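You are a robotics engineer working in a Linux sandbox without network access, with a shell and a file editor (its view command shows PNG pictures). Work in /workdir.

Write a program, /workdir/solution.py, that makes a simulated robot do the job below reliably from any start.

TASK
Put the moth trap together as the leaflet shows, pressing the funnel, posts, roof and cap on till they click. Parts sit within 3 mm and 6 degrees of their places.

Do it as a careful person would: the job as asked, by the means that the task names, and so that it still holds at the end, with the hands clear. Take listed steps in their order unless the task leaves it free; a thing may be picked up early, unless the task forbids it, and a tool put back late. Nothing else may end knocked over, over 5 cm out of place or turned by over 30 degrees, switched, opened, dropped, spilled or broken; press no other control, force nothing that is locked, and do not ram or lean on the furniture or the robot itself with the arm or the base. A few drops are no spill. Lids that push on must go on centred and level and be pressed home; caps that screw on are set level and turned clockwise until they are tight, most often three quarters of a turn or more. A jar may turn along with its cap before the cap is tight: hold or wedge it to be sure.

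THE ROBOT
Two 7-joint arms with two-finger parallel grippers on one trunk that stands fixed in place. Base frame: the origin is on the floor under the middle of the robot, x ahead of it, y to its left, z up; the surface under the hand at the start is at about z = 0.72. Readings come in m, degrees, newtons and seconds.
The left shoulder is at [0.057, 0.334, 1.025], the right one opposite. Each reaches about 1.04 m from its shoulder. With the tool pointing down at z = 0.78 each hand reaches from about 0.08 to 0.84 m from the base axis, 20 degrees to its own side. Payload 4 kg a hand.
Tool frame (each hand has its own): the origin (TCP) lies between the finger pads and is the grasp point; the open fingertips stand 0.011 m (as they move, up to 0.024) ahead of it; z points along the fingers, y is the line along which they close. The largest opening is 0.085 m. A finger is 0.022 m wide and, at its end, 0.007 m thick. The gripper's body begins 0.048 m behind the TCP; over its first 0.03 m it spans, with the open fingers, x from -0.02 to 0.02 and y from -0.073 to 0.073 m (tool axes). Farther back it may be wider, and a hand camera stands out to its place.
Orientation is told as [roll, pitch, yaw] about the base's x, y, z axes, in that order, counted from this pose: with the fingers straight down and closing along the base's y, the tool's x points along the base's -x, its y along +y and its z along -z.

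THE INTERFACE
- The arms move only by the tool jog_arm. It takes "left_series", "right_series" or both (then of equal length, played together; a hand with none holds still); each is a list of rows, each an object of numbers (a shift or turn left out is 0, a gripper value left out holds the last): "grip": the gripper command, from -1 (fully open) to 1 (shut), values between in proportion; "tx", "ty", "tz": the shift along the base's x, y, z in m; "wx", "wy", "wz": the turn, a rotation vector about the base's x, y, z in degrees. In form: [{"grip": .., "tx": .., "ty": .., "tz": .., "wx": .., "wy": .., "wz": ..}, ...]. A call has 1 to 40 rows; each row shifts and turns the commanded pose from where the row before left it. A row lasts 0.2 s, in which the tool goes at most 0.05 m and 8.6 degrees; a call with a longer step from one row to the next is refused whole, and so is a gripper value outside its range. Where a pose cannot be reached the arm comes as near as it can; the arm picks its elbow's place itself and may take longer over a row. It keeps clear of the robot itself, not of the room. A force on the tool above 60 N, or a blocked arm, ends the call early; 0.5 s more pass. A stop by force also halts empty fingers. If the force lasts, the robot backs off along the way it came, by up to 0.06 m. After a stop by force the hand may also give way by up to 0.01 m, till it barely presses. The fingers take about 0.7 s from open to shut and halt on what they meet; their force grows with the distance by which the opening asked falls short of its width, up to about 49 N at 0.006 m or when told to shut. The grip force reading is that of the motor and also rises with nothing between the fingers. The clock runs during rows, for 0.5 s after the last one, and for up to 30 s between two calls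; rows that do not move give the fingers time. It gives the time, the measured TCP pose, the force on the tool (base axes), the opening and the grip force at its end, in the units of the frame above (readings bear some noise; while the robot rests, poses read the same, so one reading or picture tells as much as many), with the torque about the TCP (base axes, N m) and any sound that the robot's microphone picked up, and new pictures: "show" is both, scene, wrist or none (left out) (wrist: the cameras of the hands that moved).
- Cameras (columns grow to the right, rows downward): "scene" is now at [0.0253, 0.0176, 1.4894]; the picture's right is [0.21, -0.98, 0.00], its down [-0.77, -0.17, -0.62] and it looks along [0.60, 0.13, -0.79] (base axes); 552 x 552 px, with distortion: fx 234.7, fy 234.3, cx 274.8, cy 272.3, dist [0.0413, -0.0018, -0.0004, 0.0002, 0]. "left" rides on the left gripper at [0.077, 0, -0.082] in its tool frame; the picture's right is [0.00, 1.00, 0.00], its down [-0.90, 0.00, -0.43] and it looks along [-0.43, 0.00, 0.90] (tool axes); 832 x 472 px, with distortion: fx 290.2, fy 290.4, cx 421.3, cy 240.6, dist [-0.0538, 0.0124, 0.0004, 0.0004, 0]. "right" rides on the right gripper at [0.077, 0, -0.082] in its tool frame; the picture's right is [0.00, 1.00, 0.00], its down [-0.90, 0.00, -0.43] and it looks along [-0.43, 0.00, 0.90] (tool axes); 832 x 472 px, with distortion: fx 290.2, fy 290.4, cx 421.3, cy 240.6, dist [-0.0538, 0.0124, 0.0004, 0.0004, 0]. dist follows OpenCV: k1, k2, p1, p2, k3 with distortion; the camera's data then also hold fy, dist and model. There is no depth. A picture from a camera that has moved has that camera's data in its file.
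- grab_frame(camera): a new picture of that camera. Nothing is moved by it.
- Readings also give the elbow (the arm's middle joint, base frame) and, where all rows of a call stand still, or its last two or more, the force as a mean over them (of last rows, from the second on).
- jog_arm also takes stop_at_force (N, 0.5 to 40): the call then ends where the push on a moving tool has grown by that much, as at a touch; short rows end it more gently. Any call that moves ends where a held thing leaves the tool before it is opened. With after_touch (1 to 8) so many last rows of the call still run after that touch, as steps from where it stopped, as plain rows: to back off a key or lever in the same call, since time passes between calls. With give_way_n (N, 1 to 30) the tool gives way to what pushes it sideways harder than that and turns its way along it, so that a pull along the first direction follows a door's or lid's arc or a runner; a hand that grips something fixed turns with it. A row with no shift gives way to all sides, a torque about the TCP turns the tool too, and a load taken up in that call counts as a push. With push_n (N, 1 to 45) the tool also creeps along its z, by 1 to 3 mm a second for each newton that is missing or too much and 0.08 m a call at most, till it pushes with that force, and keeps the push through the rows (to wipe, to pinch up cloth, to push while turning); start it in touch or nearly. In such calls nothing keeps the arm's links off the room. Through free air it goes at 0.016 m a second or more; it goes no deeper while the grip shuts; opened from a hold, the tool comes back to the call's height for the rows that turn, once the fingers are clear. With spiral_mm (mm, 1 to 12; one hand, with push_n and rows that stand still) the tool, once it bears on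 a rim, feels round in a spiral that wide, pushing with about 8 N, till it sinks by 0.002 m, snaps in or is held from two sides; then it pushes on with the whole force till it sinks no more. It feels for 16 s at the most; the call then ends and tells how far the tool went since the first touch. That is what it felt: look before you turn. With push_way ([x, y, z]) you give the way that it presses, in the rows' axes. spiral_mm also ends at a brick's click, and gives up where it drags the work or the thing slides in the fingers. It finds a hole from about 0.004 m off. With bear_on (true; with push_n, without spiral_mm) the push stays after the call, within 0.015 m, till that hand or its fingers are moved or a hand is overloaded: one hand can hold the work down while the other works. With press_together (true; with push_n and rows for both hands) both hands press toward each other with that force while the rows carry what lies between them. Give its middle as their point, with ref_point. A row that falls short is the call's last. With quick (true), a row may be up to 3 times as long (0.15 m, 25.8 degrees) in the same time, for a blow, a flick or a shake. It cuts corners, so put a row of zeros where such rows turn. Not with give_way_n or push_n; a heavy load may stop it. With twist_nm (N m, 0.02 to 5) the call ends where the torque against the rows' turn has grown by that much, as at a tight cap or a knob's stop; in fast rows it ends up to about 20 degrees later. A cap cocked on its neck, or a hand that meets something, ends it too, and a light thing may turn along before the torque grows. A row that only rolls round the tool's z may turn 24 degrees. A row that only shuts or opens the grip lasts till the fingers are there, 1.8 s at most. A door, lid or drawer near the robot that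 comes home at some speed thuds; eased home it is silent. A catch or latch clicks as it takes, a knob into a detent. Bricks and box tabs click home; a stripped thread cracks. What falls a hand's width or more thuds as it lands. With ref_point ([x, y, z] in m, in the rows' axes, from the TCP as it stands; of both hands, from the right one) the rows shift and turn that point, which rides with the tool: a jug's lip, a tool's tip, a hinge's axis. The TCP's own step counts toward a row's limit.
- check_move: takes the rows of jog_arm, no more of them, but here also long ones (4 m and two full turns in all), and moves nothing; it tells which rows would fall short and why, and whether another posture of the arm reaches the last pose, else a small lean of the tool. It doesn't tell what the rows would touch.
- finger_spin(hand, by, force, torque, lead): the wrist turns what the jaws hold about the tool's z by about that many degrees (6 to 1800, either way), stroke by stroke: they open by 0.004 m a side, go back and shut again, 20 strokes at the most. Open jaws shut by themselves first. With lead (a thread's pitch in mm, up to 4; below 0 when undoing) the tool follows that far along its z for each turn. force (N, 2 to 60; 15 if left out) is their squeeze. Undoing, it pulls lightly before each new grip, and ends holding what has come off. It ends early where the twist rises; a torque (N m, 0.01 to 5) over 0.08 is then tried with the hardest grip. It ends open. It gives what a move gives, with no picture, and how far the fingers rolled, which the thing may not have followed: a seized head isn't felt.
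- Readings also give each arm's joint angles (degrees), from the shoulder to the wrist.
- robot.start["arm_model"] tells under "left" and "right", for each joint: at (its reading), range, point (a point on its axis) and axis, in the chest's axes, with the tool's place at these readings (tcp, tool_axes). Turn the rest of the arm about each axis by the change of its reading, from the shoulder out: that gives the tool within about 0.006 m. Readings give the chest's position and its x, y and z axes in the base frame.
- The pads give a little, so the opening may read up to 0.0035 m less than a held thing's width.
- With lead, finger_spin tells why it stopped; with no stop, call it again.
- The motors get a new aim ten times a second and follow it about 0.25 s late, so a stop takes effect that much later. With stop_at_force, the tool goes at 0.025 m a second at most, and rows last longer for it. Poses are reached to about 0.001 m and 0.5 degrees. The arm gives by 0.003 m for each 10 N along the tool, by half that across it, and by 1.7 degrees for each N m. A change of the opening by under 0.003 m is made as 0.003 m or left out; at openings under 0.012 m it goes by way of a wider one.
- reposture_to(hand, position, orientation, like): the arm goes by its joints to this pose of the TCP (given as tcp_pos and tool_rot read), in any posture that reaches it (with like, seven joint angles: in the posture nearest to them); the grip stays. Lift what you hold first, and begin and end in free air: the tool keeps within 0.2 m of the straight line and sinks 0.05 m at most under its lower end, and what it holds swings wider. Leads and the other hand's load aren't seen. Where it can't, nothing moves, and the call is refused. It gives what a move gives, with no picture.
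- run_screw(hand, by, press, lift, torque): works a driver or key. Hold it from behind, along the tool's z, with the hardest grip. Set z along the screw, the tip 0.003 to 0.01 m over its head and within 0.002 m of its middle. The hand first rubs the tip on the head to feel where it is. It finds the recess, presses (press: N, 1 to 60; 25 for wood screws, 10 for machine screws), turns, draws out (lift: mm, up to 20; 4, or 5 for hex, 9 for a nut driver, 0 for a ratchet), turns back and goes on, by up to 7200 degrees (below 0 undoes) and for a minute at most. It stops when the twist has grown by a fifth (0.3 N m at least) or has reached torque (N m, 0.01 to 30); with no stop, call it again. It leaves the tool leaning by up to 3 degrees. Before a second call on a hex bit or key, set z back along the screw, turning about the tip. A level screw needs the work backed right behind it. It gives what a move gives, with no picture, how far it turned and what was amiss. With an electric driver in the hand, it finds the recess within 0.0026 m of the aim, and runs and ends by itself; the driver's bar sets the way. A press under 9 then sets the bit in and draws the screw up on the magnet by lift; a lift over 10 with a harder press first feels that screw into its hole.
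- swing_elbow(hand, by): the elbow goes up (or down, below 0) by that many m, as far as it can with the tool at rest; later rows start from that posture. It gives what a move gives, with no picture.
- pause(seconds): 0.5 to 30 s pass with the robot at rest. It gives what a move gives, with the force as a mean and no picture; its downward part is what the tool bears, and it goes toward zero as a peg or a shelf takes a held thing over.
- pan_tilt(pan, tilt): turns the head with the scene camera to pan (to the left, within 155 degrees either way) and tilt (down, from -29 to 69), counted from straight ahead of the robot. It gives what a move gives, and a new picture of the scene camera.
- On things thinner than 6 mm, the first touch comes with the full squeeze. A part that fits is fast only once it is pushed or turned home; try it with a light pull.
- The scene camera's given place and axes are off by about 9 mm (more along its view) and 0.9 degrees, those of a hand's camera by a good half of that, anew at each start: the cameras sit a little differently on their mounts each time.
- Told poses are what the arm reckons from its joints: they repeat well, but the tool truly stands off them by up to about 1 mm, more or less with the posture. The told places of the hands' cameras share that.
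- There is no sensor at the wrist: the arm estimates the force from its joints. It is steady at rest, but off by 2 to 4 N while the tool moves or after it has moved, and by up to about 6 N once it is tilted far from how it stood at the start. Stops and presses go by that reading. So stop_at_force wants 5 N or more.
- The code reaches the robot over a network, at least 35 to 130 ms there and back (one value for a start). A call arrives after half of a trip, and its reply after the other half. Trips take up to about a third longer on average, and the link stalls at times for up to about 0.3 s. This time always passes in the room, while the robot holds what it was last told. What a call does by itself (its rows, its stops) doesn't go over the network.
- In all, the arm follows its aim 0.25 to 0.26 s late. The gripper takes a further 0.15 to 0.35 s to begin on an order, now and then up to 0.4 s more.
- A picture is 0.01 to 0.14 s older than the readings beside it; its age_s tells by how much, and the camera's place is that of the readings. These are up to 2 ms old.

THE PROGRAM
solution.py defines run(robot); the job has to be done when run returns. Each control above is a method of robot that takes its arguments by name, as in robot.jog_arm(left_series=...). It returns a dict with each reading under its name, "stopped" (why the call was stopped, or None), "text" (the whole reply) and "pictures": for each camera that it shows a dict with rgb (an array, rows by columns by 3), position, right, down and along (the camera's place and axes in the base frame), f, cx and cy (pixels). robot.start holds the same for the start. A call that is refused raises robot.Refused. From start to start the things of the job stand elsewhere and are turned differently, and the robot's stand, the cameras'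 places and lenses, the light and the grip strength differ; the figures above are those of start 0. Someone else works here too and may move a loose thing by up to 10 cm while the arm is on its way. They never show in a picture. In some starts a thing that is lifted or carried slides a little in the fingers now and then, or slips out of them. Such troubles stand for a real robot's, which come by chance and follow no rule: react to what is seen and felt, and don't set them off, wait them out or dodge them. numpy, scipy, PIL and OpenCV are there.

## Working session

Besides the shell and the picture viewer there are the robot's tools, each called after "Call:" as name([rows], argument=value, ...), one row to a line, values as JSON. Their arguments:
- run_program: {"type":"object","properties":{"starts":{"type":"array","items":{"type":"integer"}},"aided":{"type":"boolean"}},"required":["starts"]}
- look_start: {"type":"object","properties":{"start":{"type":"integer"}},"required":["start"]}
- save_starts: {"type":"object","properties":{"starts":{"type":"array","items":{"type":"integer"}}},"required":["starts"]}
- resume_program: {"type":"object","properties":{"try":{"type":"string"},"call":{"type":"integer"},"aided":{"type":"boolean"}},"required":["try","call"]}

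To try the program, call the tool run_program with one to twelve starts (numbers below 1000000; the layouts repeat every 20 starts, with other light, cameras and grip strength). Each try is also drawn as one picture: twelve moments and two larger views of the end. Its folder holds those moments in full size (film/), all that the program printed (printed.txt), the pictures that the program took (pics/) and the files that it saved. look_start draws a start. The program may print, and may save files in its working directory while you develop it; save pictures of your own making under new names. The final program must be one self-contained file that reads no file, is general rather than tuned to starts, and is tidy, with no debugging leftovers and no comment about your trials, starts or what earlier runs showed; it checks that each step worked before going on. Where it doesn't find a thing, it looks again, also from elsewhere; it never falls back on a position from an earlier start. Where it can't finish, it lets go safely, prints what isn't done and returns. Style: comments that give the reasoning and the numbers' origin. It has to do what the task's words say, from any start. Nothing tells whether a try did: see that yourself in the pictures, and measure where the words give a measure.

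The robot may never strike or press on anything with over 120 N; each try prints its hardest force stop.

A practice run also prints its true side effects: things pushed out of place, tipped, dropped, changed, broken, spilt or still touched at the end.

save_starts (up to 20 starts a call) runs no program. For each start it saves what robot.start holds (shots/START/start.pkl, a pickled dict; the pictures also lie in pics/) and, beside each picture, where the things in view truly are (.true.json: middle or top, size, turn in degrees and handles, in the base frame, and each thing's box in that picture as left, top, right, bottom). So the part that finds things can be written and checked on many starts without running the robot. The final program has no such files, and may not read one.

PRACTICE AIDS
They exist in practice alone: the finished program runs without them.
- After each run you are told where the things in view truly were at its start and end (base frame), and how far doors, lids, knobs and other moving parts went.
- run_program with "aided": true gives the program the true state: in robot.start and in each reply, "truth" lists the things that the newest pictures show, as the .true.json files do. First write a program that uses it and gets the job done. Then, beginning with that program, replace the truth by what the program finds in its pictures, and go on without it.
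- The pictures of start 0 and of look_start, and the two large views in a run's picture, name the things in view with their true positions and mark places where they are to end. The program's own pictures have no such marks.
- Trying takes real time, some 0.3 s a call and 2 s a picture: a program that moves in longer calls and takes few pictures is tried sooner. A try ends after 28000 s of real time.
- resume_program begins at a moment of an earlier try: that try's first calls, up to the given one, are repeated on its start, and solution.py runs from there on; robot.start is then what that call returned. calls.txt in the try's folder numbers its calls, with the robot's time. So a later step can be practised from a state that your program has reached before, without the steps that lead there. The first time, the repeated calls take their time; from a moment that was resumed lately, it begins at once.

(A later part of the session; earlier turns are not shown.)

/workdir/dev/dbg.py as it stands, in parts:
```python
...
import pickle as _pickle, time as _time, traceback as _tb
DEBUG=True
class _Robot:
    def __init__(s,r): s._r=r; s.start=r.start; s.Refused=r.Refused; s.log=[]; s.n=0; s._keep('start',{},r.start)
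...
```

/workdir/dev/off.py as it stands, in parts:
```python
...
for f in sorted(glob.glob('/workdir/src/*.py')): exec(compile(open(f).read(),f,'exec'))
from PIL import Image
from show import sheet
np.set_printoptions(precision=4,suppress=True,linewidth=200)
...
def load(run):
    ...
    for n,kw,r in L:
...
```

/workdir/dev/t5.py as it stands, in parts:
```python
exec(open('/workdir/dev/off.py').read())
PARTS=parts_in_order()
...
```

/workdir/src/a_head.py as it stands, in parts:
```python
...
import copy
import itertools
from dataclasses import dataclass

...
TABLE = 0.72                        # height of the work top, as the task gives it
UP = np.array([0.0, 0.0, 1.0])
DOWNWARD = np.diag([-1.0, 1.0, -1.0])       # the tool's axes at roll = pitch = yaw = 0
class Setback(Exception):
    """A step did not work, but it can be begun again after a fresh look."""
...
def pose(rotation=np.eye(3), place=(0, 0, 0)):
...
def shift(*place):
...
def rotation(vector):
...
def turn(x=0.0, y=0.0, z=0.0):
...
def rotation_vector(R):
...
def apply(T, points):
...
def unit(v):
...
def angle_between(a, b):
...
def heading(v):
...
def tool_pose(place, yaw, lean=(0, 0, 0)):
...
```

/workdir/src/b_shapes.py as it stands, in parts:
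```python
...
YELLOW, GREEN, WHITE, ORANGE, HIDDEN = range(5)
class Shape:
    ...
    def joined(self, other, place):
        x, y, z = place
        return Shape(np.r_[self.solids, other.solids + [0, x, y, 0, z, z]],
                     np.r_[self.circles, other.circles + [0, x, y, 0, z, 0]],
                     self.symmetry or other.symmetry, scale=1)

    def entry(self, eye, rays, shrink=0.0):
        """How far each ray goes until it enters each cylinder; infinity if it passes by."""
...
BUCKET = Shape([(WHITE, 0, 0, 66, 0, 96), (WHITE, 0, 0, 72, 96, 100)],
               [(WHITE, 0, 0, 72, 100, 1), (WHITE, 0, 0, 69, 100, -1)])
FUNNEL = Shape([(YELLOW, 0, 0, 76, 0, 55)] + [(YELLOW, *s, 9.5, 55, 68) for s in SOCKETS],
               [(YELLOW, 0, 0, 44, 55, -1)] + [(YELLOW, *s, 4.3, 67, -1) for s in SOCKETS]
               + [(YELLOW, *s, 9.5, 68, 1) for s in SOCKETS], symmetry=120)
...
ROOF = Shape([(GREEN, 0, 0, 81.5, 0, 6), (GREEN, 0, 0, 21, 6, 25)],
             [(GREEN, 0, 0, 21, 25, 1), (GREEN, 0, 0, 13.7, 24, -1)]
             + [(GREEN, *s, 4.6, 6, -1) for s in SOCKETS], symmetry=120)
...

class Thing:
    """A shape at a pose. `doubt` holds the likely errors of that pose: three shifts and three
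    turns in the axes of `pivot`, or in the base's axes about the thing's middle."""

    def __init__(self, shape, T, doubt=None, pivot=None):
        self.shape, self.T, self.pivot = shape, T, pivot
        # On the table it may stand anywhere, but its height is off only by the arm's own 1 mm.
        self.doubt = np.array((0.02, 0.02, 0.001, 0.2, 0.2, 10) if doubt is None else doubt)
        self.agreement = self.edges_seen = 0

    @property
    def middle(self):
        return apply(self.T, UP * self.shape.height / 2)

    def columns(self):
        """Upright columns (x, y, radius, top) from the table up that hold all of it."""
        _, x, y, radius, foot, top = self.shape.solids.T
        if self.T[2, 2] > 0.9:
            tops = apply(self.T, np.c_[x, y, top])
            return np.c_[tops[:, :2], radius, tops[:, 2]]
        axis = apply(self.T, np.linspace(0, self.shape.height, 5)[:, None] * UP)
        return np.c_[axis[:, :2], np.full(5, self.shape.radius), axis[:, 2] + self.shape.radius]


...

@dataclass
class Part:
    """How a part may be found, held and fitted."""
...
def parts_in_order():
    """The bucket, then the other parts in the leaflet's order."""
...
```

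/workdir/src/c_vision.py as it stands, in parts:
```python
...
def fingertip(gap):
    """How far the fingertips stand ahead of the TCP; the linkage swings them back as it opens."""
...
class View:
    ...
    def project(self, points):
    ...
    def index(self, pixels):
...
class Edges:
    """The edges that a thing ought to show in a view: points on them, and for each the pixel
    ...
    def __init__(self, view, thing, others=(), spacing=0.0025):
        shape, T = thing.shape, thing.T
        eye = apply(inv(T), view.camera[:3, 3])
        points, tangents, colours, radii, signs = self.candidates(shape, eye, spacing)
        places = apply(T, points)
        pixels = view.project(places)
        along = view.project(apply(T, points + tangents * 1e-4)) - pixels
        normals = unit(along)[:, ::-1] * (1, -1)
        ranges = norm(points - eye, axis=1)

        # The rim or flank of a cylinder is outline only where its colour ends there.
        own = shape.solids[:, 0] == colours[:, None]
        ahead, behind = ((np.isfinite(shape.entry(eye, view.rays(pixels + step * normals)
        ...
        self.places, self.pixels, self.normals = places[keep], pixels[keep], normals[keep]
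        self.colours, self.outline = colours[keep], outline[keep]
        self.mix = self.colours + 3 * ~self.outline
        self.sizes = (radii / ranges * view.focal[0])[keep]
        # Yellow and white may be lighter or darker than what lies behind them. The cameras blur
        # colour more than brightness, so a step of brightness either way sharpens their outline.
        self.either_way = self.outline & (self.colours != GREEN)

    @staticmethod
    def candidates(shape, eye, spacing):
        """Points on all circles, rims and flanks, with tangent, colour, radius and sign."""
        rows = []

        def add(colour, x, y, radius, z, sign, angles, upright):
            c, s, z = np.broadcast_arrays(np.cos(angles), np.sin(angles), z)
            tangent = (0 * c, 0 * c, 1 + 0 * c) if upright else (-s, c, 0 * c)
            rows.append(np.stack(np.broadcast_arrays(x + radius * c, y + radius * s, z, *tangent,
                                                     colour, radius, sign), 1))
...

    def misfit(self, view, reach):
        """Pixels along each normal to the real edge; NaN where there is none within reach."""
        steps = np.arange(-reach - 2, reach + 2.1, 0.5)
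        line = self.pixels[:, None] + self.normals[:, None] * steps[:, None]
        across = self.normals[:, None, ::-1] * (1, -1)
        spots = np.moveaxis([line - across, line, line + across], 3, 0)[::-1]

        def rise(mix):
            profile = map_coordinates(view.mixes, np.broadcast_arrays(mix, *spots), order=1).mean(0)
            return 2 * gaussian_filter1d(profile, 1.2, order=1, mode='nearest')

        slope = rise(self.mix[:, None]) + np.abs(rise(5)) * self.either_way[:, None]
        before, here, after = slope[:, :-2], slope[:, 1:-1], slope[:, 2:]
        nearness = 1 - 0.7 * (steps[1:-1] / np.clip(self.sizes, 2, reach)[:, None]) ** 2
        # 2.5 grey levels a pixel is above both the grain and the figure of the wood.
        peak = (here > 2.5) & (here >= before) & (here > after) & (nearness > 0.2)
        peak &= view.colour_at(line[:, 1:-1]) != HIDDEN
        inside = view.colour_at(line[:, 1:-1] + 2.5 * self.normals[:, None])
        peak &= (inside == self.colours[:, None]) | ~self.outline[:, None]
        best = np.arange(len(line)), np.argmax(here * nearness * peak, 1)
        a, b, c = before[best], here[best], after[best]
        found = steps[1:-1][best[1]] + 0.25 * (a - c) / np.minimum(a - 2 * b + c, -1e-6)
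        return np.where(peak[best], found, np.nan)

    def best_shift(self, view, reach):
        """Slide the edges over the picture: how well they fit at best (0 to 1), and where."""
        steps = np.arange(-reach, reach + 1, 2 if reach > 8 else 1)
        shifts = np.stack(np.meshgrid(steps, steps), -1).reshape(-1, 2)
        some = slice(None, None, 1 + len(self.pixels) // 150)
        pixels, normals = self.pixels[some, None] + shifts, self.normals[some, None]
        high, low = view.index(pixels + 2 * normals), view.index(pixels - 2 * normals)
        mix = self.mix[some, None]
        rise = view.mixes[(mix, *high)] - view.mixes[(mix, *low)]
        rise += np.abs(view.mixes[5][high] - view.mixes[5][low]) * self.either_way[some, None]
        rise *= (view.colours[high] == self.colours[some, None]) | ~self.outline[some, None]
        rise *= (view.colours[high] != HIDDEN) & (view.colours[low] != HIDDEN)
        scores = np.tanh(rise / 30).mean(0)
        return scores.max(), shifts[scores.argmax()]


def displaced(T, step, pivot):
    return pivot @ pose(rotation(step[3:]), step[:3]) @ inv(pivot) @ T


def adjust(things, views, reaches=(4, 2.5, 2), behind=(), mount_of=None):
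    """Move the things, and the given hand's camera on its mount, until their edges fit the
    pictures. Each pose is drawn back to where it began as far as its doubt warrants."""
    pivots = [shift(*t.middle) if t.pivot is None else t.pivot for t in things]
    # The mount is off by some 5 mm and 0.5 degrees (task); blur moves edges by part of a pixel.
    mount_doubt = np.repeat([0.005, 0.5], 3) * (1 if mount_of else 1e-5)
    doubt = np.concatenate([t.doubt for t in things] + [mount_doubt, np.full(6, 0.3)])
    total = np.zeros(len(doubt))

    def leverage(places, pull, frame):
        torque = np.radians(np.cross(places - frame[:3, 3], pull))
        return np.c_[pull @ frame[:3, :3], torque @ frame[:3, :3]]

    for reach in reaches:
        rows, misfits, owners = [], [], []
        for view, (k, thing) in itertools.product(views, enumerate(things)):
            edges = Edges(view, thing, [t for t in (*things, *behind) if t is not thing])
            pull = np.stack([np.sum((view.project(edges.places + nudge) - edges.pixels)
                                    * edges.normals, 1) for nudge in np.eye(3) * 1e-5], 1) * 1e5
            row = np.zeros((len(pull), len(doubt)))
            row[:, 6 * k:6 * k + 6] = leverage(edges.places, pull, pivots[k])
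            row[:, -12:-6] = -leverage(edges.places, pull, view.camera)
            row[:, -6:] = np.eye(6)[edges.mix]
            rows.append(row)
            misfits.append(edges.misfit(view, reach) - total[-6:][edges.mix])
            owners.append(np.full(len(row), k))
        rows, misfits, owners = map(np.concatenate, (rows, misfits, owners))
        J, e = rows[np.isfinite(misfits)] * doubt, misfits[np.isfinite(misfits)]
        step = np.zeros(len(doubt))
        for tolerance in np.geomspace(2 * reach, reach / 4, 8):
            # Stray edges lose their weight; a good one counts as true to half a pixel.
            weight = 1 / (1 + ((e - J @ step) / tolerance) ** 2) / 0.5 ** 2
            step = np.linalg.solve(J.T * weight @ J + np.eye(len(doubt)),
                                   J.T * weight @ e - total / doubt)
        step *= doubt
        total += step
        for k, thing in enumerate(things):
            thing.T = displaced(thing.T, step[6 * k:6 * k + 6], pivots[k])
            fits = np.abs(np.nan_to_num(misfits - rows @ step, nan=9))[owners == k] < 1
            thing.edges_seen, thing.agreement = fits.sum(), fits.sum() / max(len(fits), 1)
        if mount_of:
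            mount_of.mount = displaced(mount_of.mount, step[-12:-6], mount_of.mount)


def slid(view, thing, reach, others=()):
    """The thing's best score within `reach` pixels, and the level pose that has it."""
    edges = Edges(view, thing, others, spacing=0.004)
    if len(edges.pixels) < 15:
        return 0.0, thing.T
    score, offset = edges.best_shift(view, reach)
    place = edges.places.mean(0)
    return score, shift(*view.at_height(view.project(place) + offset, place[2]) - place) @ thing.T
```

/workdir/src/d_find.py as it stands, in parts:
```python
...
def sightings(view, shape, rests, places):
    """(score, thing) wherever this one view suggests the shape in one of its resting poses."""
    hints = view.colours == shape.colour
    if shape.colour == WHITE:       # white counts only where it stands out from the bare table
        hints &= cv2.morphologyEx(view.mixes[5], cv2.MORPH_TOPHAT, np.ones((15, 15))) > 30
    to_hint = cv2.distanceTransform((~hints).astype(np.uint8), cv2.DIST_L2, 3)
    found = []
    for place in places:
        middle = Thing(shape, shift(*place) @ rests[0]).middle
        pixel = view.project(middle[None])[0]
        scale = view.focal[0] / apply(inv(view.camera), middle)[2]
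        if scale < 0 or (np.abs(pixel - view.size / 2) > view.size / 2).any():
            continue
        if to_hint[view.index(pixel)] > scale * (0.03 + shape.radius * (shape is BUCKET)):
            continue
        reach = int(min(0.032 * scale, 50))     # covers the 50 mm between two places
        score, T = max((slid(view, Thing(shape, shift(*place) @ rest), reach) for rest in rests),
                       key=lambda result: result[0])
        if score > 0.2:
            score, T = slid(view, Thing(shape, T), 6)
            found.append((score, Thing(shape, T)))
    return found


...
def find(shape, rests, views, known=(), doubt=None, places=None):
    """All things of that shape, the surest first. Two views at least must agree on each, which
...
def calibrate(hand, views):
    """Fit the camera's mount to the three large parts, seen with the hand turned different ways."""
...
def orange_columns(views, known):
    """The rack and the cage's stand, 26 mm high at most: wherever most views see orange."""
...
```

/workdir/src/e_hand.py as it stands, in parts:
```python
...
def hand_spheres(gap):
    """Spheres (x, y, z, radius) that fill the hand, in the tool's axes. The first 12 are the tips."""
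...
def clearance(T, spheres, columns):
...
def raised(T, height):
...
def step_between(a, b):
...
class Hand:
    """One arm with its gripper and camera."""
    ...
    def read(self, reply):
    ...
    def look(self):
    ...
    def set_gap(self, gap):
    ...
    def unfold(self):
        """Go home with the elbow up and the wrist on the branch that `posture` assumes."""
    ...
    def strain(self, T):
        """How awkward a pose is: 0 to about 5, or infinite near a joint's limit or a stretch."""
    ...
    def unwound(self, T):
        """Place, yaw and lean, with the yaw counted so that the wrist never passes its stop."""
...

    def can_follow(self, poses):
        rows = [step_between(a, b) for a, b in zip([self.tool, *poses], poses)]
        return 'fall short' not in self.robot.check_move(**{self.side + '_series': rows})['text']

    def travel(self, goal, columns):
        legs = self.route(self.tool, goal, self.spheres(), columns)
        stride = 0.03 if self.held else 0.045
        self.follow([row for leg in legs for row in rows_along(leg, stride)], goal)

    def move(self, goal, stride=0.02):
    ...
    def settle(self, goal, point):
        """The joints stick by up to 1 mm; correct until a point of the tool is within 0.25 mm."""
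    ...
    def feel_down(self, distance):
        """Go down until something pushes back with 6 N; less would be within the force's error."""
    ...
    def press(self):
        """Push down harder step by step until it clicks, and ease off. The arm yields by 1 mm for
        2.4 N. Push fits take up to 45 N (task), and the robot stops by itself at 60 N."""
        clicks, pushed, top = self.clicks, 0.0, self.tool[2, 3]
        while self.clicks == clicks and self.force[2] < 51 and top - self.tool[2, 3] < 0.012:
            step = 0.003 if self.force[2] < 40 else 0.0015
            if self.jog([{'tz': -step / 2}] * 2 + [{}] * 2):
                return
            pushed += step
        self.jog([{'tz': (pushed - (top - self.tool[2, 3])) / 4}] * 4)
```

```bash
cd /workdir && python - <<'E'
s=open('src/c_vision.py').read()
a=s.index("    def best_shift");b=s.index("def displaced")
s=s[:a]+'''    def best_shift(self, view, reach):
        """Slide the edges over the picture: how well they fit at best (0 to 1), and where."""
        steps = np.arange(-reach, reach + 1, 1 + reach // 12)
        shifts = np.stack(np.meshgrid(steps, steps), -1).reshape(-1, 2)
        some = slice(None, None, 1 + len(self.pixels) // (60 if reach > 12 else 300))
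        flat = np.array([1, view.size[0]])      # from a pixel to its place in the flattened picture
        high, low = (np.rint(self.pixels[some] + k * self.normals[some]).astype(int) @ flat[:, None]
                     + shifts @ flat for k in (2, -2))

        def rise(mix):
            start = mix * view.colours.size
            return view.mixes.take(high + start, mode='clip') - view.mixes.take(low + start, mode='clip')

        strength = rise(self.mix[some, None]) + np.abs(rise(5)) * self.either_way[some, None]
        inside, outside = view.colours.take(high, mode='clip'), view.colours.take(low, mode='clip')
        strength *= (inside == self.colours[some, None]) | ~self.outline[some, None]
        strength *= (inside != HIDDEN) & (outside != HIDDEN)
        scores = np.tanh(strength / 30).mean(0)
        return scores.max(), shifts[scores.argmax()]


'''+s[b:]
a=s.index("def adjust");b=s.index("def slid")
s=s[:a]+'''def leverage(places, pull, frame):
    """Pixels that edges move for a unit shift along, and a degree's turn about, a frame's axes."""
    torque = np.radians(np.cross(places - frame[:3, 3], pull))
    return np.c_[pull @ frame[:3, :3], torque @ frame[:3, :3]]


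def adjust(things, views, reaches=(4, 2.5, 2), behind=(), mount_of=None):
    """Move the things, and the given hand's camera on its mount, until their edges fit the
    pictures. Each pose is drawn back to where it began as far as its doubt warrants."""
    for thing in things:
        thing.level()
    pivots = [shift(*t.middle) if t.pivot is None else t.pivot for t in things]
    # The unknowns come in sixes. The mount is off by some 5 mm and 0.5 degrees (task). The rest
    # only take up small errors: the arm's from view to view, and the way blur moves an edge.
    doubt = np.array([t.doubt for t in things]
                     + [np.repeat([0.005, 0.5], 3) * (mount_of is not None)]
                     + [np.repeat([0.0002, 0.04], 3) * (len(views) > 1)] * len(views)
                     + [np.full(6, 0.3)])
    mount, total = len(things), np.zeros(doubt.shape)
    for reach in reaches:
        rows, misfits, owners = [], [], []
        for (v, view), (k, thing) in itertools.product(enumerate(views), enumerate(things)):
            edges = Edges(view, thing, [t for t in (*things, *behind) if t is not thing])
            pull = np.stack([np.sum((view.project(edges.places + nudge) - edges.pixels)
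                                    * edges.normals, 1) for nudge in np.eye(3) * 1e-5], 1) * 1e5
            row = np.zeros((len(pull), *doubt.shape))
            row[:, k] = leverage(edges.places, pull, pivots[k])
            row[:, mount] = row[:, mount + 1 + v] = -leverage(edges.places, pull, view.camera)
            row[:, -1] = np.eye(6)[edges.mix]
            row *= doubt
            misfits.append(edges.misfit(view, reach) - np.sum((row * total)[:, mount + 1:], (1, 2)))
            rows.append(row.reshape(len(row), doubt.size))
            owners.append(np.full(len(row), k))
        rows, misfits, owners = map(np.concatenate, (rows, misfits, owners))
        J, e = rows[np.isfinite(misfits)], misfits[np.isfinite(misfits)]
        step = np.zeros(doubt.size)
        for tolerance in np.geomspace(2 * reach, reach / 4, 8):
            # Stray edges lose their weight. Neighbours err alike, so each counts as true to 0.7 px.
            weighted = J.T / (1 + ((e - J @ step) / tolerance) ** 2) / 0.7 ** 2
            step = np.linalg.solve(weighted @ J + np.eye(doubt.size), weighted @ e - total.ravel())
        fits = np.abs(np.nan_to_num(misfits - rows @ step, nan=9)) < 1
        total += step.reshape(-1, 6)
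        step = step.reshape(-1, 6) * doubt
        for k, thing in enumerate(things):
            thing.T = displaced(thing.T, step[k], pivots[k])
            thing.edges_seen = fits[owners == k].sum()
            thing.agreement = thing.edges_seen / max(np.sum(owners == k), 1)
        if mount_of:
            mount_of.mount = displaced(mount_of.mount, step[mount], mount_of.mount)


'''+s[b:]
open('src/c_vision.py','w').write(s)

s=open('src/b_shapes.py').read()
a=s.index("class Thing:");b=s.index("    @property\n    def middle")
s=s[:a]+'''class Thing:
    """A shape at a pose. `doubt` holds the likely errors of that pose: three shifts and three
    turns in the axes of `pivot`, or in the base's axes about the thing's middle. Without one, the
    thing stands level at a known height, which is off only by the arm's own error."""

    def __init__(self, shape, T, doubt=None, pivot=None):
        self.shape, self.T, self.pivot = shape, T, pivot
        self.stands_at = T[2, 3] if doubt is None else None
        self.doubt = np.array((0.02, 0.02, 0.0007, 0.2, 0.2, 10) if doubt is None else doubt)
        self.agreement = self.edges_seen = 0

    def level(self):
        """Set a standing thing straight again, so that errors do not add up from fit to fit."""
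        if self.stands_at is not None:
            x, y, _ = self.middle
            self.T = shift(x, y, self.stands_at) @ turn(z=heading(self.T[:, 0]))

'''+s[b:]
open('src/b_shapes.py','w').write(s)
s=open('src/d_find.py').read()
s=s.replace("reach = int(min(0.032 * scale, 50))","reach = int(np.clip(0.032 * scale, 13, 35))")
s=s.replace('''        if to_hint[view.index(pixel)] > scale * (0.03 + shape.radius * (shape is BUCKET)):
            continue
''','''        if to_hint[view.index(pixel)] > scale * (0.03 + shape.radius * (shape is BUCKET)):
            continue
        if any(score > 0.6 and norm(t.middle - middle) < 1.5 * shape.radius for score, t in found):
            continue
''')
open('src/d_find.py','w').write(s)
E
python -m cProfile -o /tmp/p.out dev/t5.py 013_start21 && python -c "
import pstats;pstats.Stats('/tmp/p.out').sort_stats('cumtime').print_stats('src/',16)" | cut -c1-140 | tail -20
```

```text
013_start21 True [2.4 0.6 0.2] [-0.21 -0.05  0.47] True [ 4.4 -7.   6.5] [-0.39  0.11  0.04] t 7.0
     | bucket [ 0.1 -0.2 -0.3]0.99 | funnel [-0.6 -0.  0.2]0.94 | roof [-2.1 1.3 1. ]0.93 | post [-0.2 -0.1 0. ]0.74 [-0.5 0.5 -0.1]0.76 [-0.5 -0.1 0.7]0.73 | cage [-0.5 -0.7 0.8]0.89 | cap [-0.6 0.  0.4]0.95 orange 83 t 16.8

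   ncalls  tottime  percall  cumtime  percall filename:lineno(function)
       12    0.006    0.000   14.780    1.232 /workdir/src/d_find.py:52(find)
     7487    0.596    0.000    9.907    0.001 /workdir/src/c_vision.py:88(__init__)
      531    0.001    0.000    9.840    0.019 /workdir/src/d_find.py:57(<genexpr>)
       72    0.313    0.004    9.839    0.137 /workdir/src/d_find.py:15(sightings)
     4995    0.051    0.000    8.506    0.002 /workdir/src/c_vision.py:248(slid)
     7068    0.015    0.000    6.311    0.001 /workdir/src/d_find.py:33(<genexpr>)
        2    0.000    0.000    5.795    2.897 /workdir/src/d_find.py:79(calibrate)
     7487    0.498    0.000    4.514    0.001 /workdir/src/c_vision.py:125(candidates)
    84684    0.729    0.000    3.764    0.000 /workdir/src/c_vision.py:130(add)
      129    0.011    0.000    3.125    0.024 /workdir/src/d_find.py:41(support)
    22461    0.105    0.000    2.214    0.000 /workdir/src/c_vision.py:100(<genexpr>)
    55809    1.166    0.000    2.156    0.000 /workdir/src/c_vision.py:40(project)
       35    0.106    0.003    1.968    0.056 /workdir/src/c_vision.py:203(adjust)
    31191    1.236    0.000    1.900    0.000 /workdir/src/b_shapes.py:26(entry)
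     4871    0.297    0.000    1.453    0.000 /workdir/src/c_vision.py:172(best_shift)
    19845    0.207    0.000    1.251    0.000 /workdir/src/c_vision.py:50(rays)
```

```bash
cd /workdir && python - <<'E'
s=open('src/c_vision.py').read()
a=s.index("    @staticmethod\n    def candidates");b=s.index("    def misfit")
s=s[:a]+s[b:]
s=s.replace("        points, tangents, colours, radii, signs = self.candidates(shape, eye, spacing)\n",
"""        samples = np.r_[shape.ring_samples(spacing), shape.flank_samples(eye, spacing)]
        points, tangents = samples[:, :3], samples[:, 3:6]
        colours, radii, signs = samples[:, 6].astype(int), samples[:, 7], samples[:, 8]
""")
open('src/c_vision.py','w').write(s)
s=open('src/b_shapes.py').read()
s=s.replace('''                     self.symmetry or other.symmetry, scale=1)
''','''                     symmetry=360, scale=1)

    @functools.cache
    def ring_samples(self, spacing):
        """Rows of point, tangent, colour, radius and sign along all circles; rims have sign 0."""
        rims = [(*solid[:4], z, 0) for solid in self.solids for z in solid[4:]]
        return np.array([
            (x + radius * np.cos(a), y + radius * np.sin(a), z, -np.sin(a), np.cos(a), 0,
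             colour, radius, sign) for colour, x, y, radius, z, sign in [*self.circles, *rims]
            for a in np.linspace(0, 2 * np.pi, int(np.clip(6 * radius, 0.04, 0.3) / spacing), False)])

    def flank_samples(self, eye, spacing):
        """The same along the lines where the cylinders' flanks turn away from the eye."""
        rows = []
        for (colour, x, y, radius, foot, top), side in itertools.product(self.solids, (1, -1)):
            away = np.hypot(eye[0] - x, eye[1] - y)
            if away > 1.2 * radius:
                a = np.arctan2(eye[1] - y, eye[0] - x) + side * np.arccos(radius / away)
                x, y = x + radius * np.cos(a), y + radius * np.sin(a)
                rows += [(x, y, z, 0, 0, 1, colour, radius, 0)
                         for z in np.arange(foot + 0.001, top, spacing)]
        return np.reshape(rows, (-1, 9))
''')
s=s.replace('''    @property
    def middle''','''    def moved(self, T):
        return Thing(self.shape, T @ self.T, self.doubt, T @ self.pivot)

    @property
    def middle''')
open('src/b_shapes.py','w').write(s)
s=open('src/a_head.py').read()
s=s.replace("import itertools\n","import functools\nimport itertools\n")
open('src/a_head.py','w').write(s)
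E
cat > src/f_plan.py <<'E'

# -------------------------------------------------------------------------------- planning

OPENING = 0.024     # the jaws come down 12 mm clear of either side of a part


def grasps(part, thing):
    """Tool poses in the part's axes. The jaws stay level; the hand may lean about their line."""
    tip = fingertip(part.width)
    corners = [(0.011, 0, tip), (-0.011, 0, tip)]
    support = thing.middle[2] - part.shape.radius if thing.T[2, 2] < 0.9 else TABLE
    for grip in part.grips:
        spins = (0, 180) if norm(grip[:2, 3]) > 0 else range(0, 360, 15)
        for spin, tilt in itertools.product(spins, (0, 12, 22, 32, 45, 55, -12, -22, -32, -45, -55)):
            grasp = grip @ turn(z=spin) @ turn(y=tilt) @ pose(DOWNWARD) @ shift(0, 0, 0.011 - tip)
            grasp = raised(grasp, max(part.floor - apply(grasp, corners)[:, 2].min(), 0))
            tool = thing.T @ grasp
            if abs(tool[2, 1]) < 0.2 and angle_between(tool[:3, 2], -UP) < 60:
                lowest = apply(tool, corners)[:, 2].min()
                yield inv(thing.T) @ raised(tool, max(support + 0.0018 - lowest, 0))


def crowding(T, spheres, columns):
    """A cost that begins 25 mm from the nearest column and is infinite within 2 mm of it."""
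    room = clearance(T, spheres, columns)
    return np.inf if room < 0.002 else (max(0.025 - room, 0) / 0.01) ** 2


def leaflet_cost(T, spheres, x):
    """The leaflet stands behind the parts and leans back by about 20 degrees. It is taken to begin
    at x, or at 0.72 if that is farther: no part of the hand should go beyond that."""
    centres = apply(T, spheres[:, :3])
    beyond = centres[:, 0] + spheres[:, 3] - max(x, 0.72) - 0.3 * (centres[:, 2] - TABLE)
    return (max(beyond.max(), 0) / 0.01) ** 2


def effort(hand, T, rise):
    """Cost of working at a pose and at `rise` above it. An upright hand sees and aims best."""
    return hand.strain(T) + hand.strain(raised(T, rise)) + (angle_between(T[:3, 2], -UP) / 15) ** 2


def placements(hand, part, grasp, goals, columns):
    """(cost, goal) for the goals at which this hand can put the part, the cheapest first."""
    spheres = hand_spheres(part.width + OPENING)[12:]       # the tips belong next to the trap
    costs = [(effort(hand, goal @ grasp, part.depth + 0.025), goal) for goal in goals]
    costs = [(cost + crowding(goal @ grasp, spheres, columns), goal)
             for cost, goal in costs if cost < np.inf]
    return sorted((entry for entry in costs if entry[0] < np.inf), key=lambda entry: entry[0])


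def choose_grasp(hands, part, thing, goals, columns):
    """The hand and grasp that suit best both for taking the thing and for putting it at a goal."""
    spheres = hand_spheres(part.width + OPENING)
    own = np.r_[thing.columns(), [(0, 0, 9, TABLE)]]
    picks = []
    for grasp in grasps(part, thing):
        tool = thing.T @ grasp
        if clearance(tool, spheres[20:], own) > 0.005:
            cost = (crowding(tool, spheres, columns)
                    + leaflet_cost(tool, spheres, thing.middle[0] + part.shape.radius + 0.025))
            picks += [(cost + effort(hand, tool, 0.08), hand, grasp) for hand in hands]
    options = []
    for cost, hand, grasp in sorted(picks, key=lambda pick: pick[0])[:60]:
        if cost < np.inf:
            options += [(cost + more, hand, grasp, goal)
                        for more, goal in placements(hand, part, grasp, goals, columns)[:1]]
    for cost, hand, grasp, goal in sorted(options, key=lambda option: option[0])[:12]:
        stops = [hand.tool, raised(thing.T @ grasp, 0.08), thing.T @ grasp,
                 raised(thing.T @ grasp, 0.08), raised(goal @ grasp, part.depth + 0.025), goal @ grasp]
        if hand.can_follow(stops):
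            note('plan', part.name, hand.side, cost, hand.unwound(thing.T @ grasp), hand.unwound(goal @ grasp))  # DEV
            return hand, grasp, goal
        note('cannot follow', hand.side, cost, LAST['text'])  # DEV
    raise Setback('no hand can get at it')


def working_spot(hands, trap, columns):
    """A free place for the bucket that both arms reach upright, or None if its own will do.
    At the height of the cap, that is within 0.6 m of both shoulders."""
    def stretch(spot):
        return max(norm(spot[:2] - hand.shoulder[:2]) for hand in hands)

    def cost(spot):
        room = (norm(columns[:, :2] - spot[:2], axis=1) - columns[:, 2]).min() - BUCKET.radius
        return (np.inf if room < 0.025 else (max(0.07 - room, 0) / 0.015) ** 2
                + (max(stretch(spot) - 0.53, 0) / 0.025) ** 2 + norm(spot - trap.T[:3, 3]) / 0.2)

    best = min((np.array([x, y, TABLE]) for x in np.arange(0.38, 0.6, 0.01)
                for y in np.arange(-0.16, 0.17, 0.01)), key=cost)
    here = trap.T[:3, 3]
    return best if stretch(here) > 0.6 and cost(best) < cost(here) - 1 else None

E
cat > src/g_job.py <<'E'

# --------------------------------------------------------------------------------- the job

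# x, y, z and yaw of the left hand for looking over the table; the right hand mirrors them. The
# quarter turn between them tells the camera's offset on the hand from the places of the parts.
VIEWPOINTS = np.array([(0.42, 0.22, 1.08, 10), (0.60, 0.20, 1.04, 15),
                       (0.55, -0.02, 1.04, 90), (0.55, 0.20, 1.04, 100)])
OTHER_VIEWPOINTS = np.array([(0, 0, 0, 0), (-0.03, 0.1, 0, 20), (-0.09, -0.04, 0.02, 35)])
LYING_DOUBT = (0.02, 0.02, 0.005, 5, 5, 15)


class Job:
    def __init__(self, robot):
        self.hands = [Hand(robot, side) for side in ('left', 'right')]
        self.bucket, *self.todo = parts_in_order()
        self.built = BUCKET         # the shape of the trap so far
        self.trap = None
        self.loose = {}             # for each shape, the Things of it on the table
        self.blocks = np.zeros((0, 4))
        self.surveys = 0

    # What is where

    def things(self, without=None):
        known = [self.trap, *itertools.chain(*self.loose.values())]
        return [thing for thing in known if thing and thing is not without]

    def columns(self, without=None):
        return np.concatenate([self.blocks] + [thing.columns() for thing in self.things(without)])

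    def travel(self, hand, goal, floor=TABLE + 0.072):
        """Someone may have moved things, so by default keep above the tallest loose part."""
        for other in self.hands:
            if other is not hand and norm(other.tool[:3, 3] - other.home[:3, 3]) > 0.02:
                other.travel(other.home, np.r_[self.columns(), [(0, 0, 9, floor)]])
        hand.travel(goal, np.r_[self.columns(), [(0, 0, 9, floor)]])

    def survey(self):
        """Look over the table with the empty hands, from other places each time."""
        points = VIEWPOINTS + OTHER_VIEWPOINTS[self.surveys % len(OTHER_VIEWPOINTS)]
        self.surveys += 1
        views = []
        for hand in self.hands:
            if not hand.held:
                self.travel(hand, hand.home)
                hand.set_gap(0)         # shut fingers hide least
                own = []
                for x, y, z, yaw in points:
                    self.travel(hand, tool_pose((x, y * hand.outward, z), yaw * hand.outward))
                    own.append(hand.look())
                if not hand.calibrated:
                    calibrate(hand, own)
                views += own
        if not all(hand.calibrated for hand in self.hands):
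            raise Setback('the large parts were not seen well enough')
        self.find_trap(views)
        self.find_loose(views)
        self.blocks = orange_columns(views, self.things())

    def find_trap(self, views):
        found = find(self.built, [np.eye(4)], views)
        if not found:
            raise Setback('the bucket is not to be seen')
        self.trap = found[0]

    def find_loose(self, views):
        self.loose = {}
        for part in sorted(self.todo, key=lambda part: -part.shape.radius):
            if part.shape not in self.loose:
                wanted = sum(other.shape is part.shape for other in self.todo)
                wanted -= sum(bool(hand.held) and hand.held.shape is part.shape for hand in self.hands)
                standing = part.upright or Thing(part.shape, np.eye(4))
                found = find(standing.shape, [standing.T], views, self.things()) if wanted else []
                if len(found) < wanted and part.fallen:
                    found = find(part.shape, part.fallen, views, self.things() + found, LYING_DOUBT) + found
                self.loose[part.shape] = found[:wanted]
                note('found', part.name, *[np.r_[t.middle * 1000, t.T[2, 2], t.agreement] for t in found])  # DEV

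    def follow(self, thing, views, behind=()):
        """Bring a thing's pose up to date from close views; it must still be about where it was."""
        before = thing.middle
        thing.T = slid(views[-1], thing, 20, behind)[1]
        adjust([thing], views, behind=behind)
        note('follow', thing.middle * 1000, (thing.middle - before) * 1000, thing.agreement, thing.edges_seen)  # DEV
        if thing.agreement < 0.45 or thing.edges_seen < 30:
            raise Setback('it is not where it was')

    # Taking and setting down

    def take(self, part, thing, goals, floor=TABLE + 0.072):
        hand, grasp, goal = choose_grasp(self.hands, part, thing, goals, self.columns(thing))
        hand.set_gap(part.width + OPENING)
        lowest = apply(thing.T @ grasp, hand_spheres(part.width)[:12, :3])[:, 2].min()
        clear = thing.columns()[:, 3].max() + 0.01 - lowest
        self.travel(hand, raised(thing.T @ grasp, 0.08))
        views = [hand.look()]
        self.follow(thing, views, self.things(thing))
        hand.move(raised(thing.T @ grasp, clear))
        views.append(hand.look())
        self.follow(thing, views, self.things(thing))
        tool = thing.T @ grasp
        hand.settle(raised(tool, clear), (0, 0, 0))
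        hand.feel_down(hand.tool[2, 3] - tool[2, 3])
        if hand.tool[2, 3] > tool[2, 3] + 0.003:
            raise Setback('the fingers met something on their way down')
        hand.set_gap(0)
        note('gripped', hand.gap * 1000, (hand.tool[:3, 3] - tool[:3, 3]) * 1000)  # DEV
        if abs(hand.gap - part.width) > 0.0035:
            raise Setback('the fingers did not close on it properly')
        # The jaws have centred it. If it slides later, it does so along them or turns between them.
        held = inv(hand.tool) @ thing.T
        x, y, z = min((apply(held, grip[:3, 3]) for grip in part.grips), key=norm)
        hand.held = Thing(part.shape, shift(0, -y, 0) @ held,
                          (0.0005, 0.0005, 0.002, 1, 1.5, 1.5), shift(x, 0, z))
        hand.least_gap, hand.taken_at = hand.gap - 0.003, hand.tool
        if thing is not self.trap:
            self.loose[part.shape].remove(thing)
        return hand, goal

    def let_go(self, hand):
        """Open and rise straight up, until the fingers are 20 mm above what they held."""
        held, hand.held = hand.held.moved(hand.tool), None
        hand.set_gap(hand.gap + OPENING)
        lowest = apply(hand.tool, hand.spheres()[:, :3])[:, 2].min()
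        hand.move(raised(hand.tool, held.columns()[:, 3].max() + 0.02 - lowest))

    def set_down(self, hand, tool, floor=TABLE + 0.072):
        self.travel(hand, raised(tool, 0.015), floor)
        hand.feel_down(0.02)
        self.let_go(hand)

    def bring_bucket_near(self):
        spot = working_spot(self.hands, self.trap, self.columns(self.trap))
        if spot is not None:
            goals = [shift(*spot) @ turn(z=yaw) for yaw in range(0, 360, 20)]
            hand, goal = self.take(self.bucket, self.trap, goals)
            self.trap = None
            self.set_down(hand, goal @ inv(hand.held.T), floor=TABLE - 0.005)
            self.trap = Thing(BUCKET, goal)
            self.follow(self.trap, [hand.look()])

    # Fitting

    def seats(self, part):
        """The poses in which the part may sit. Only the roof's holes tie its turn to the trap's."""
        turns = range(0, 360, 120 if part.shape is ROOF else 15)
        return [self.trap.T @ shift(*part.seat) @ turn(z=yaw) for yaw in turns]

    def measure(self, hand):
        """Fit the trap and the held part to one picture, so that the camera's errors cancel."""
        view = hand.look()
        held = hand.held.moved(hand.tool)
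        before = self.trap.middle
        self.trap.T = slid(view, self.trap, 20, [held])[1]
        adjust([self.trap, held], [view], (6, 4, 2.5, 2))
        d = inv(hand.held.pivot) @ inv(hand.tool) @ held.T @ inv(hand.held.T) @ hand.held.pivot  # DEV
        note('measure trap', self.trap.T[:3, 3] * 1000, (self.trap.middle - before) * 1000, heading(self.trap.T[:, 0]), self.trap.agreement, self.trap.edges_seen, 'held', d[:3, 3] * 1000, rotation_vector(d[:3, :3]), held.agreement, held.edges_seen)  # DEV
        if self.trap.agreement < 0.5 or self.trap.edges_seen < 80:
            raise Setback('the trap is not where it was')
        return inv(hand.tool) @ held.T

    def side_view(self, hand, hover):
        """A wide part hides the trap under it. Find a pose beside it that shows most of the trap."""
        view, best = hand.look(), (0, hover)
        for yaw in range(0, 360, 30):
            view.tool = shift(*rotation([0, 0, yaw])[:, 0] * 0.13) @ hover
            cost = hand.strain(view.tool) + leaflet_cost(view.tool, hand.spheres(), 0)
            shown = len(Edges(view, self.trap, [hand.held.moved(view.tool)]).pixels)
            best = max(best, (shown / (10 + cost), view.tool), key=lambda entry: entry[0])
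        return best[1]

    def insert(self, hand, part, goal):
        seat = inv(self.trap.T) @ goal
        held = hand.held.T

        def aim(height):
            self.trap.level()
            return raised(self.trap.T @ seat, height) @ inv(held)

        wide = part.shape.radius > 0.05
        hover = part.depth + 0.02
        for nudge in (0, 0, 0.0012, -0.0012):
            self.travel(hand, self.side_view(hand, aim(hover)) if wide else aim(hover))
            held = self.measure(hand)
            if wide:
                self.travel(hand, aim(hover))
            else:
                hand.move(aim(part.depth + 0.008))
                held = self.measure(hand)
            # What one picture leaves least certain is the distance along the camera's view.
            across = shift(*unit(hand.tool[:3, 0] * (1, 1, 0)) * nudge)
            hand.settle(across @ aim(part.depth + 0.003), held[:3, 3])
            hand.feel_down(part.depth + 0.008)
            proud = hand.tool[2, 3] - aim(0)[2, 3]
            note('down', proud * 1000, (apply(hand.tool, held[:3, 3]) - apply(aim(0), held[:3, 3])) * 1000, hand.force)  # DEV
            if proud < min(0.55 * part.depth, 0.006):
                return
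            hand.move(raised(hand.tool, hover - proud), stride=0.01)
        raise Setback('it did not go into its place')

    def press_funnel(self, hand, funnel):
        """Pushed at the boss it would tip, so the open fingers press on both sides of its mouth."""
        top = TABLE + self.todo[0].seat[2] + 0.055 + fingertip(0.085)
        tool = min((tool_pose((*funnel.middle[:2], top), heading(funnel.T[:, 0]) + yaw)
                    for yaw in range(0, 360, 60)), key=hand.strain)
        hand.set_gap(0.085)
        self.travel(hand, raised(tool, 0.02))
        hand.feel_down(0.026)
        hand.press()
        hand.move(raised(hand.tool, 0.04))

    def fit(self, part):
        hand = next((hand for hand in self.hands if hand.held), None)
        if hand:
            options = placements(hand, part, inv(hand.held.T), self.seats(part), self.columns())
            if not options:
                raise Setback('the hand cannot reach its place')
            goal = options[0][1]
        elif self.loose.get(part.shape):
            hand, goal = self.take(part, self.loose[part.shape][0], self.seats(part))
        else:
            raise Setback('it is not to be seen')
        clicks = hand.clicks
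        self.insert(hand, part, goal)
        if part.shape is FUNNEL:
            funnel = hand.held.moved(hand.tool)
            self.let_go(hand)
            self.trap = Thing(BUCKET.joined(FUNNEL, part.seat),
                              shift(*funnel.middle[:2], TABLE) @ turn(z=heading(funnel.T[:, 0])))
            self.follow(self.trap, [hand.look()])
            self.press_funnel(hand, self.trap)
        else:
            if part.clicks and hand.clicks == clicks:
                hand.press()
            self.let_go(hand)
        note('clicks', hand.clicks - clicks)  # DEV
        self.built = self.built.joined(part.shape, part.seat)
        self.trap.shape = self.built
        self.follow(self.trap, [hand.look()])
        self.todo.remove(part)

    def persist(self, name, step, fresh):
        for attempt in range(4):
            try:
                if attempt or fresh:
                    self.survey()
                return step()
            except Setback as why:
                print(f'{name}: {why}')
                note('SETBACK', name, why)  # DEV
        raise Setback(name)

    def assemble(self):
        for hand in self.hands:
            hand.unfold()
        self.persist('bucket', self.bring_bucket_near, fresh=True)
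        for part in list(self.todo):
            self.persist(part.name, lambda: self.fit(part), fresh=False)
        for hand in self.hands:
            self.travel(hand, hand.home)


def run(robot):
    Job(robot).assemble()

E
python - <<'E'
s=open('/workdir/src/e_hand.py').read()
a=s.index("    def can_follow");b=s.index("    def travel")
s=s[:a]+'''    def can_follow(self, stops):
        ends = np.concatenate([np.linspace(self.unwound(a), self.unwound(b), 8)[1:]
                               for a, b in zip(stops, stops[1:])])
        poses = [tool_pose(end[:3], end[3], end[4:]) for end in ends]
        rows = [step_between(a, b) for a, b in zip([self.tool, *poses], poses)]
        return 'fall short' not in self.robot.check_move(**{self.side + '_series': rows})['text']

'''+s[b:]
s=s.replace("            pushed += step\n","            pushed += step\n            note('press', pushed * 1000, (top - self.tool[2, 3]) * 1000, self.force, self.clicks - clicks)  # DEV\n")
open('/workdir/src/e_hand.py','w').write(s)
s=open('/workdir/src/b_shapes.py').read()
s=s.replace("@dataclass\n","@dataclass(eq=False)\n")
open('/workdir/src/b_shapes.py','w').write(s)
s=open('/workdir/dev/off.py').read()
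s=s.replace("from PIL import Image\n","def note(*a): print(' '.join(str(np.round(x,2)) if isinstance(x,(float,np.ndarray,np.floating)) else str(x) for x in a))\nfrom PIL import Image\n")
open('/workdir/dev/off.py','w').write(s)
s=open('/workdir/dev/dbg.py').read()
s=s.replace("DEBUG=True\n","np.set_printoptions(suppress=True,linewidth=200)\n")
open('/workdir/dev/dbg.py','w').write(s)
E
cat > dev/replay.py <<'E'
"""replay a logged run through the current sources; stops when the calls diverge in kind"""
exec(open('/workdir/dev/off.py').read())
class End(BaseException): pass
class Fake:
    class Refused(Exception): pass
    def __init__(s,L): s.L=L; s.start=L[0][2]; s.i=0
    def __getattr__(s,name):
        def call(**kw):
            global LAST
            s.i+=1
            if s.i>=len(s.L) or s.L[s.i][0]!=name: raise End(s.i,name)
            LAST=s.L[s.i][2]
            if 'refused' in LAST: raise s.Refused(LAST['refused'])
            return LAST
        return call
if __name__=='__main__':
    R=Fake(load(sys.argv[1]));_n=note
    def note(*a): _n(R.i+1,*a)
    try: run(R)
    except End as e: print('end of log',e)
E
dev/build.sh; python dev/t5.py 013_start21
```

```text
1158 solution.py
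013_start21 True [2.4 0.6 0.2] [-0.21 -0.05  0.47] True [ 4.5 -7.   6.5] [-0.39  0.11  0.05] t 4.8
     | bucket [ 0.1 -0.2 -0.3]0.99 | funnel [-0.6 -0.  0.2]0.94 | roof [-2.1 1.3 1. ]0.93 | post [-0.2 -0.1 0.1]0.75 [-0.5 0.5 -0.1]0.76 [-0.5 -0.1 0.7]0.73 | cage [-0.5 -0.7 0.8]0.90 | cap [-0.6 0.  0.4]0.95 orange 83 t 11.0
```

Call:
run_program(starts=[22], aided=true)

```text
start 22: the program ran to its end; ended at 451 s after 315 calls; force stops 0; side effects: none; picture: runs/014_start22/film.png
truly, at the start (base frame, m): trap bucket middle [0.456, 0.029, 0.77], turned 160.0 degrees; lure cage middle [0.785, 0.421, 0.756], turned 72.0 degrees; trap funnel middle [0.492, 0.249, 0.754], turned -8.0 degrees; trap post middle [0.508, -0.163, 0.758], turned -71.0 degrees; trap post middle [0.524, -0.21, 0.758], turned -71.0 degrees; trap post middle [0.54, -0.258, 0.758], turned -71.0 degrees; trap roof middle [0.725, -0.233, 0.733], turned 71.0 degrees; cage cap middle [0.635, 0.479, 0.728], turned -21.0 degrees; cage stand middle [0.54, 0.43, 0.733], turned -90.0 degrees; post rack middle [0.524, -0.21, 0.73], turned -71.0 degrees; leaflet middle [0.867, 0.137, 0.853], turned -86.0 degrees
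truly, at the end (base frame, m): trap bucket middle [0.455, 0.027, 0.77], turned 161.0 degrees; lure cage middle [0.455, 0.027, 0.924], turned 70.0 degrees; trap funnel middle [0.455, 0.027, 0.845], turned 0.0 degrees; trap post middle [0.506, -0.002, 0.897], turned -41.0 degrees; trap post middle [0.404, -0.002, 0.897], turned -41.0 degrees; trap post middle [0.454, 0.086, 0.897], turned -22.0 degrees; trap roof middle [0.455, 0.027, 0.928], turned 120.0 degrees; cage cap middle [0.455, 0.027, 0.962], turned -56.0 degrees; cage stand middle [0.54, 0.43, 0.733], turned -90.0 degrees; post rack middle [0.524, -0.21, 0.73], turned -71.0 degrees
post 1: no hand can get at it
lure cage: no hand can get at it
calls 316 cpu 33
```

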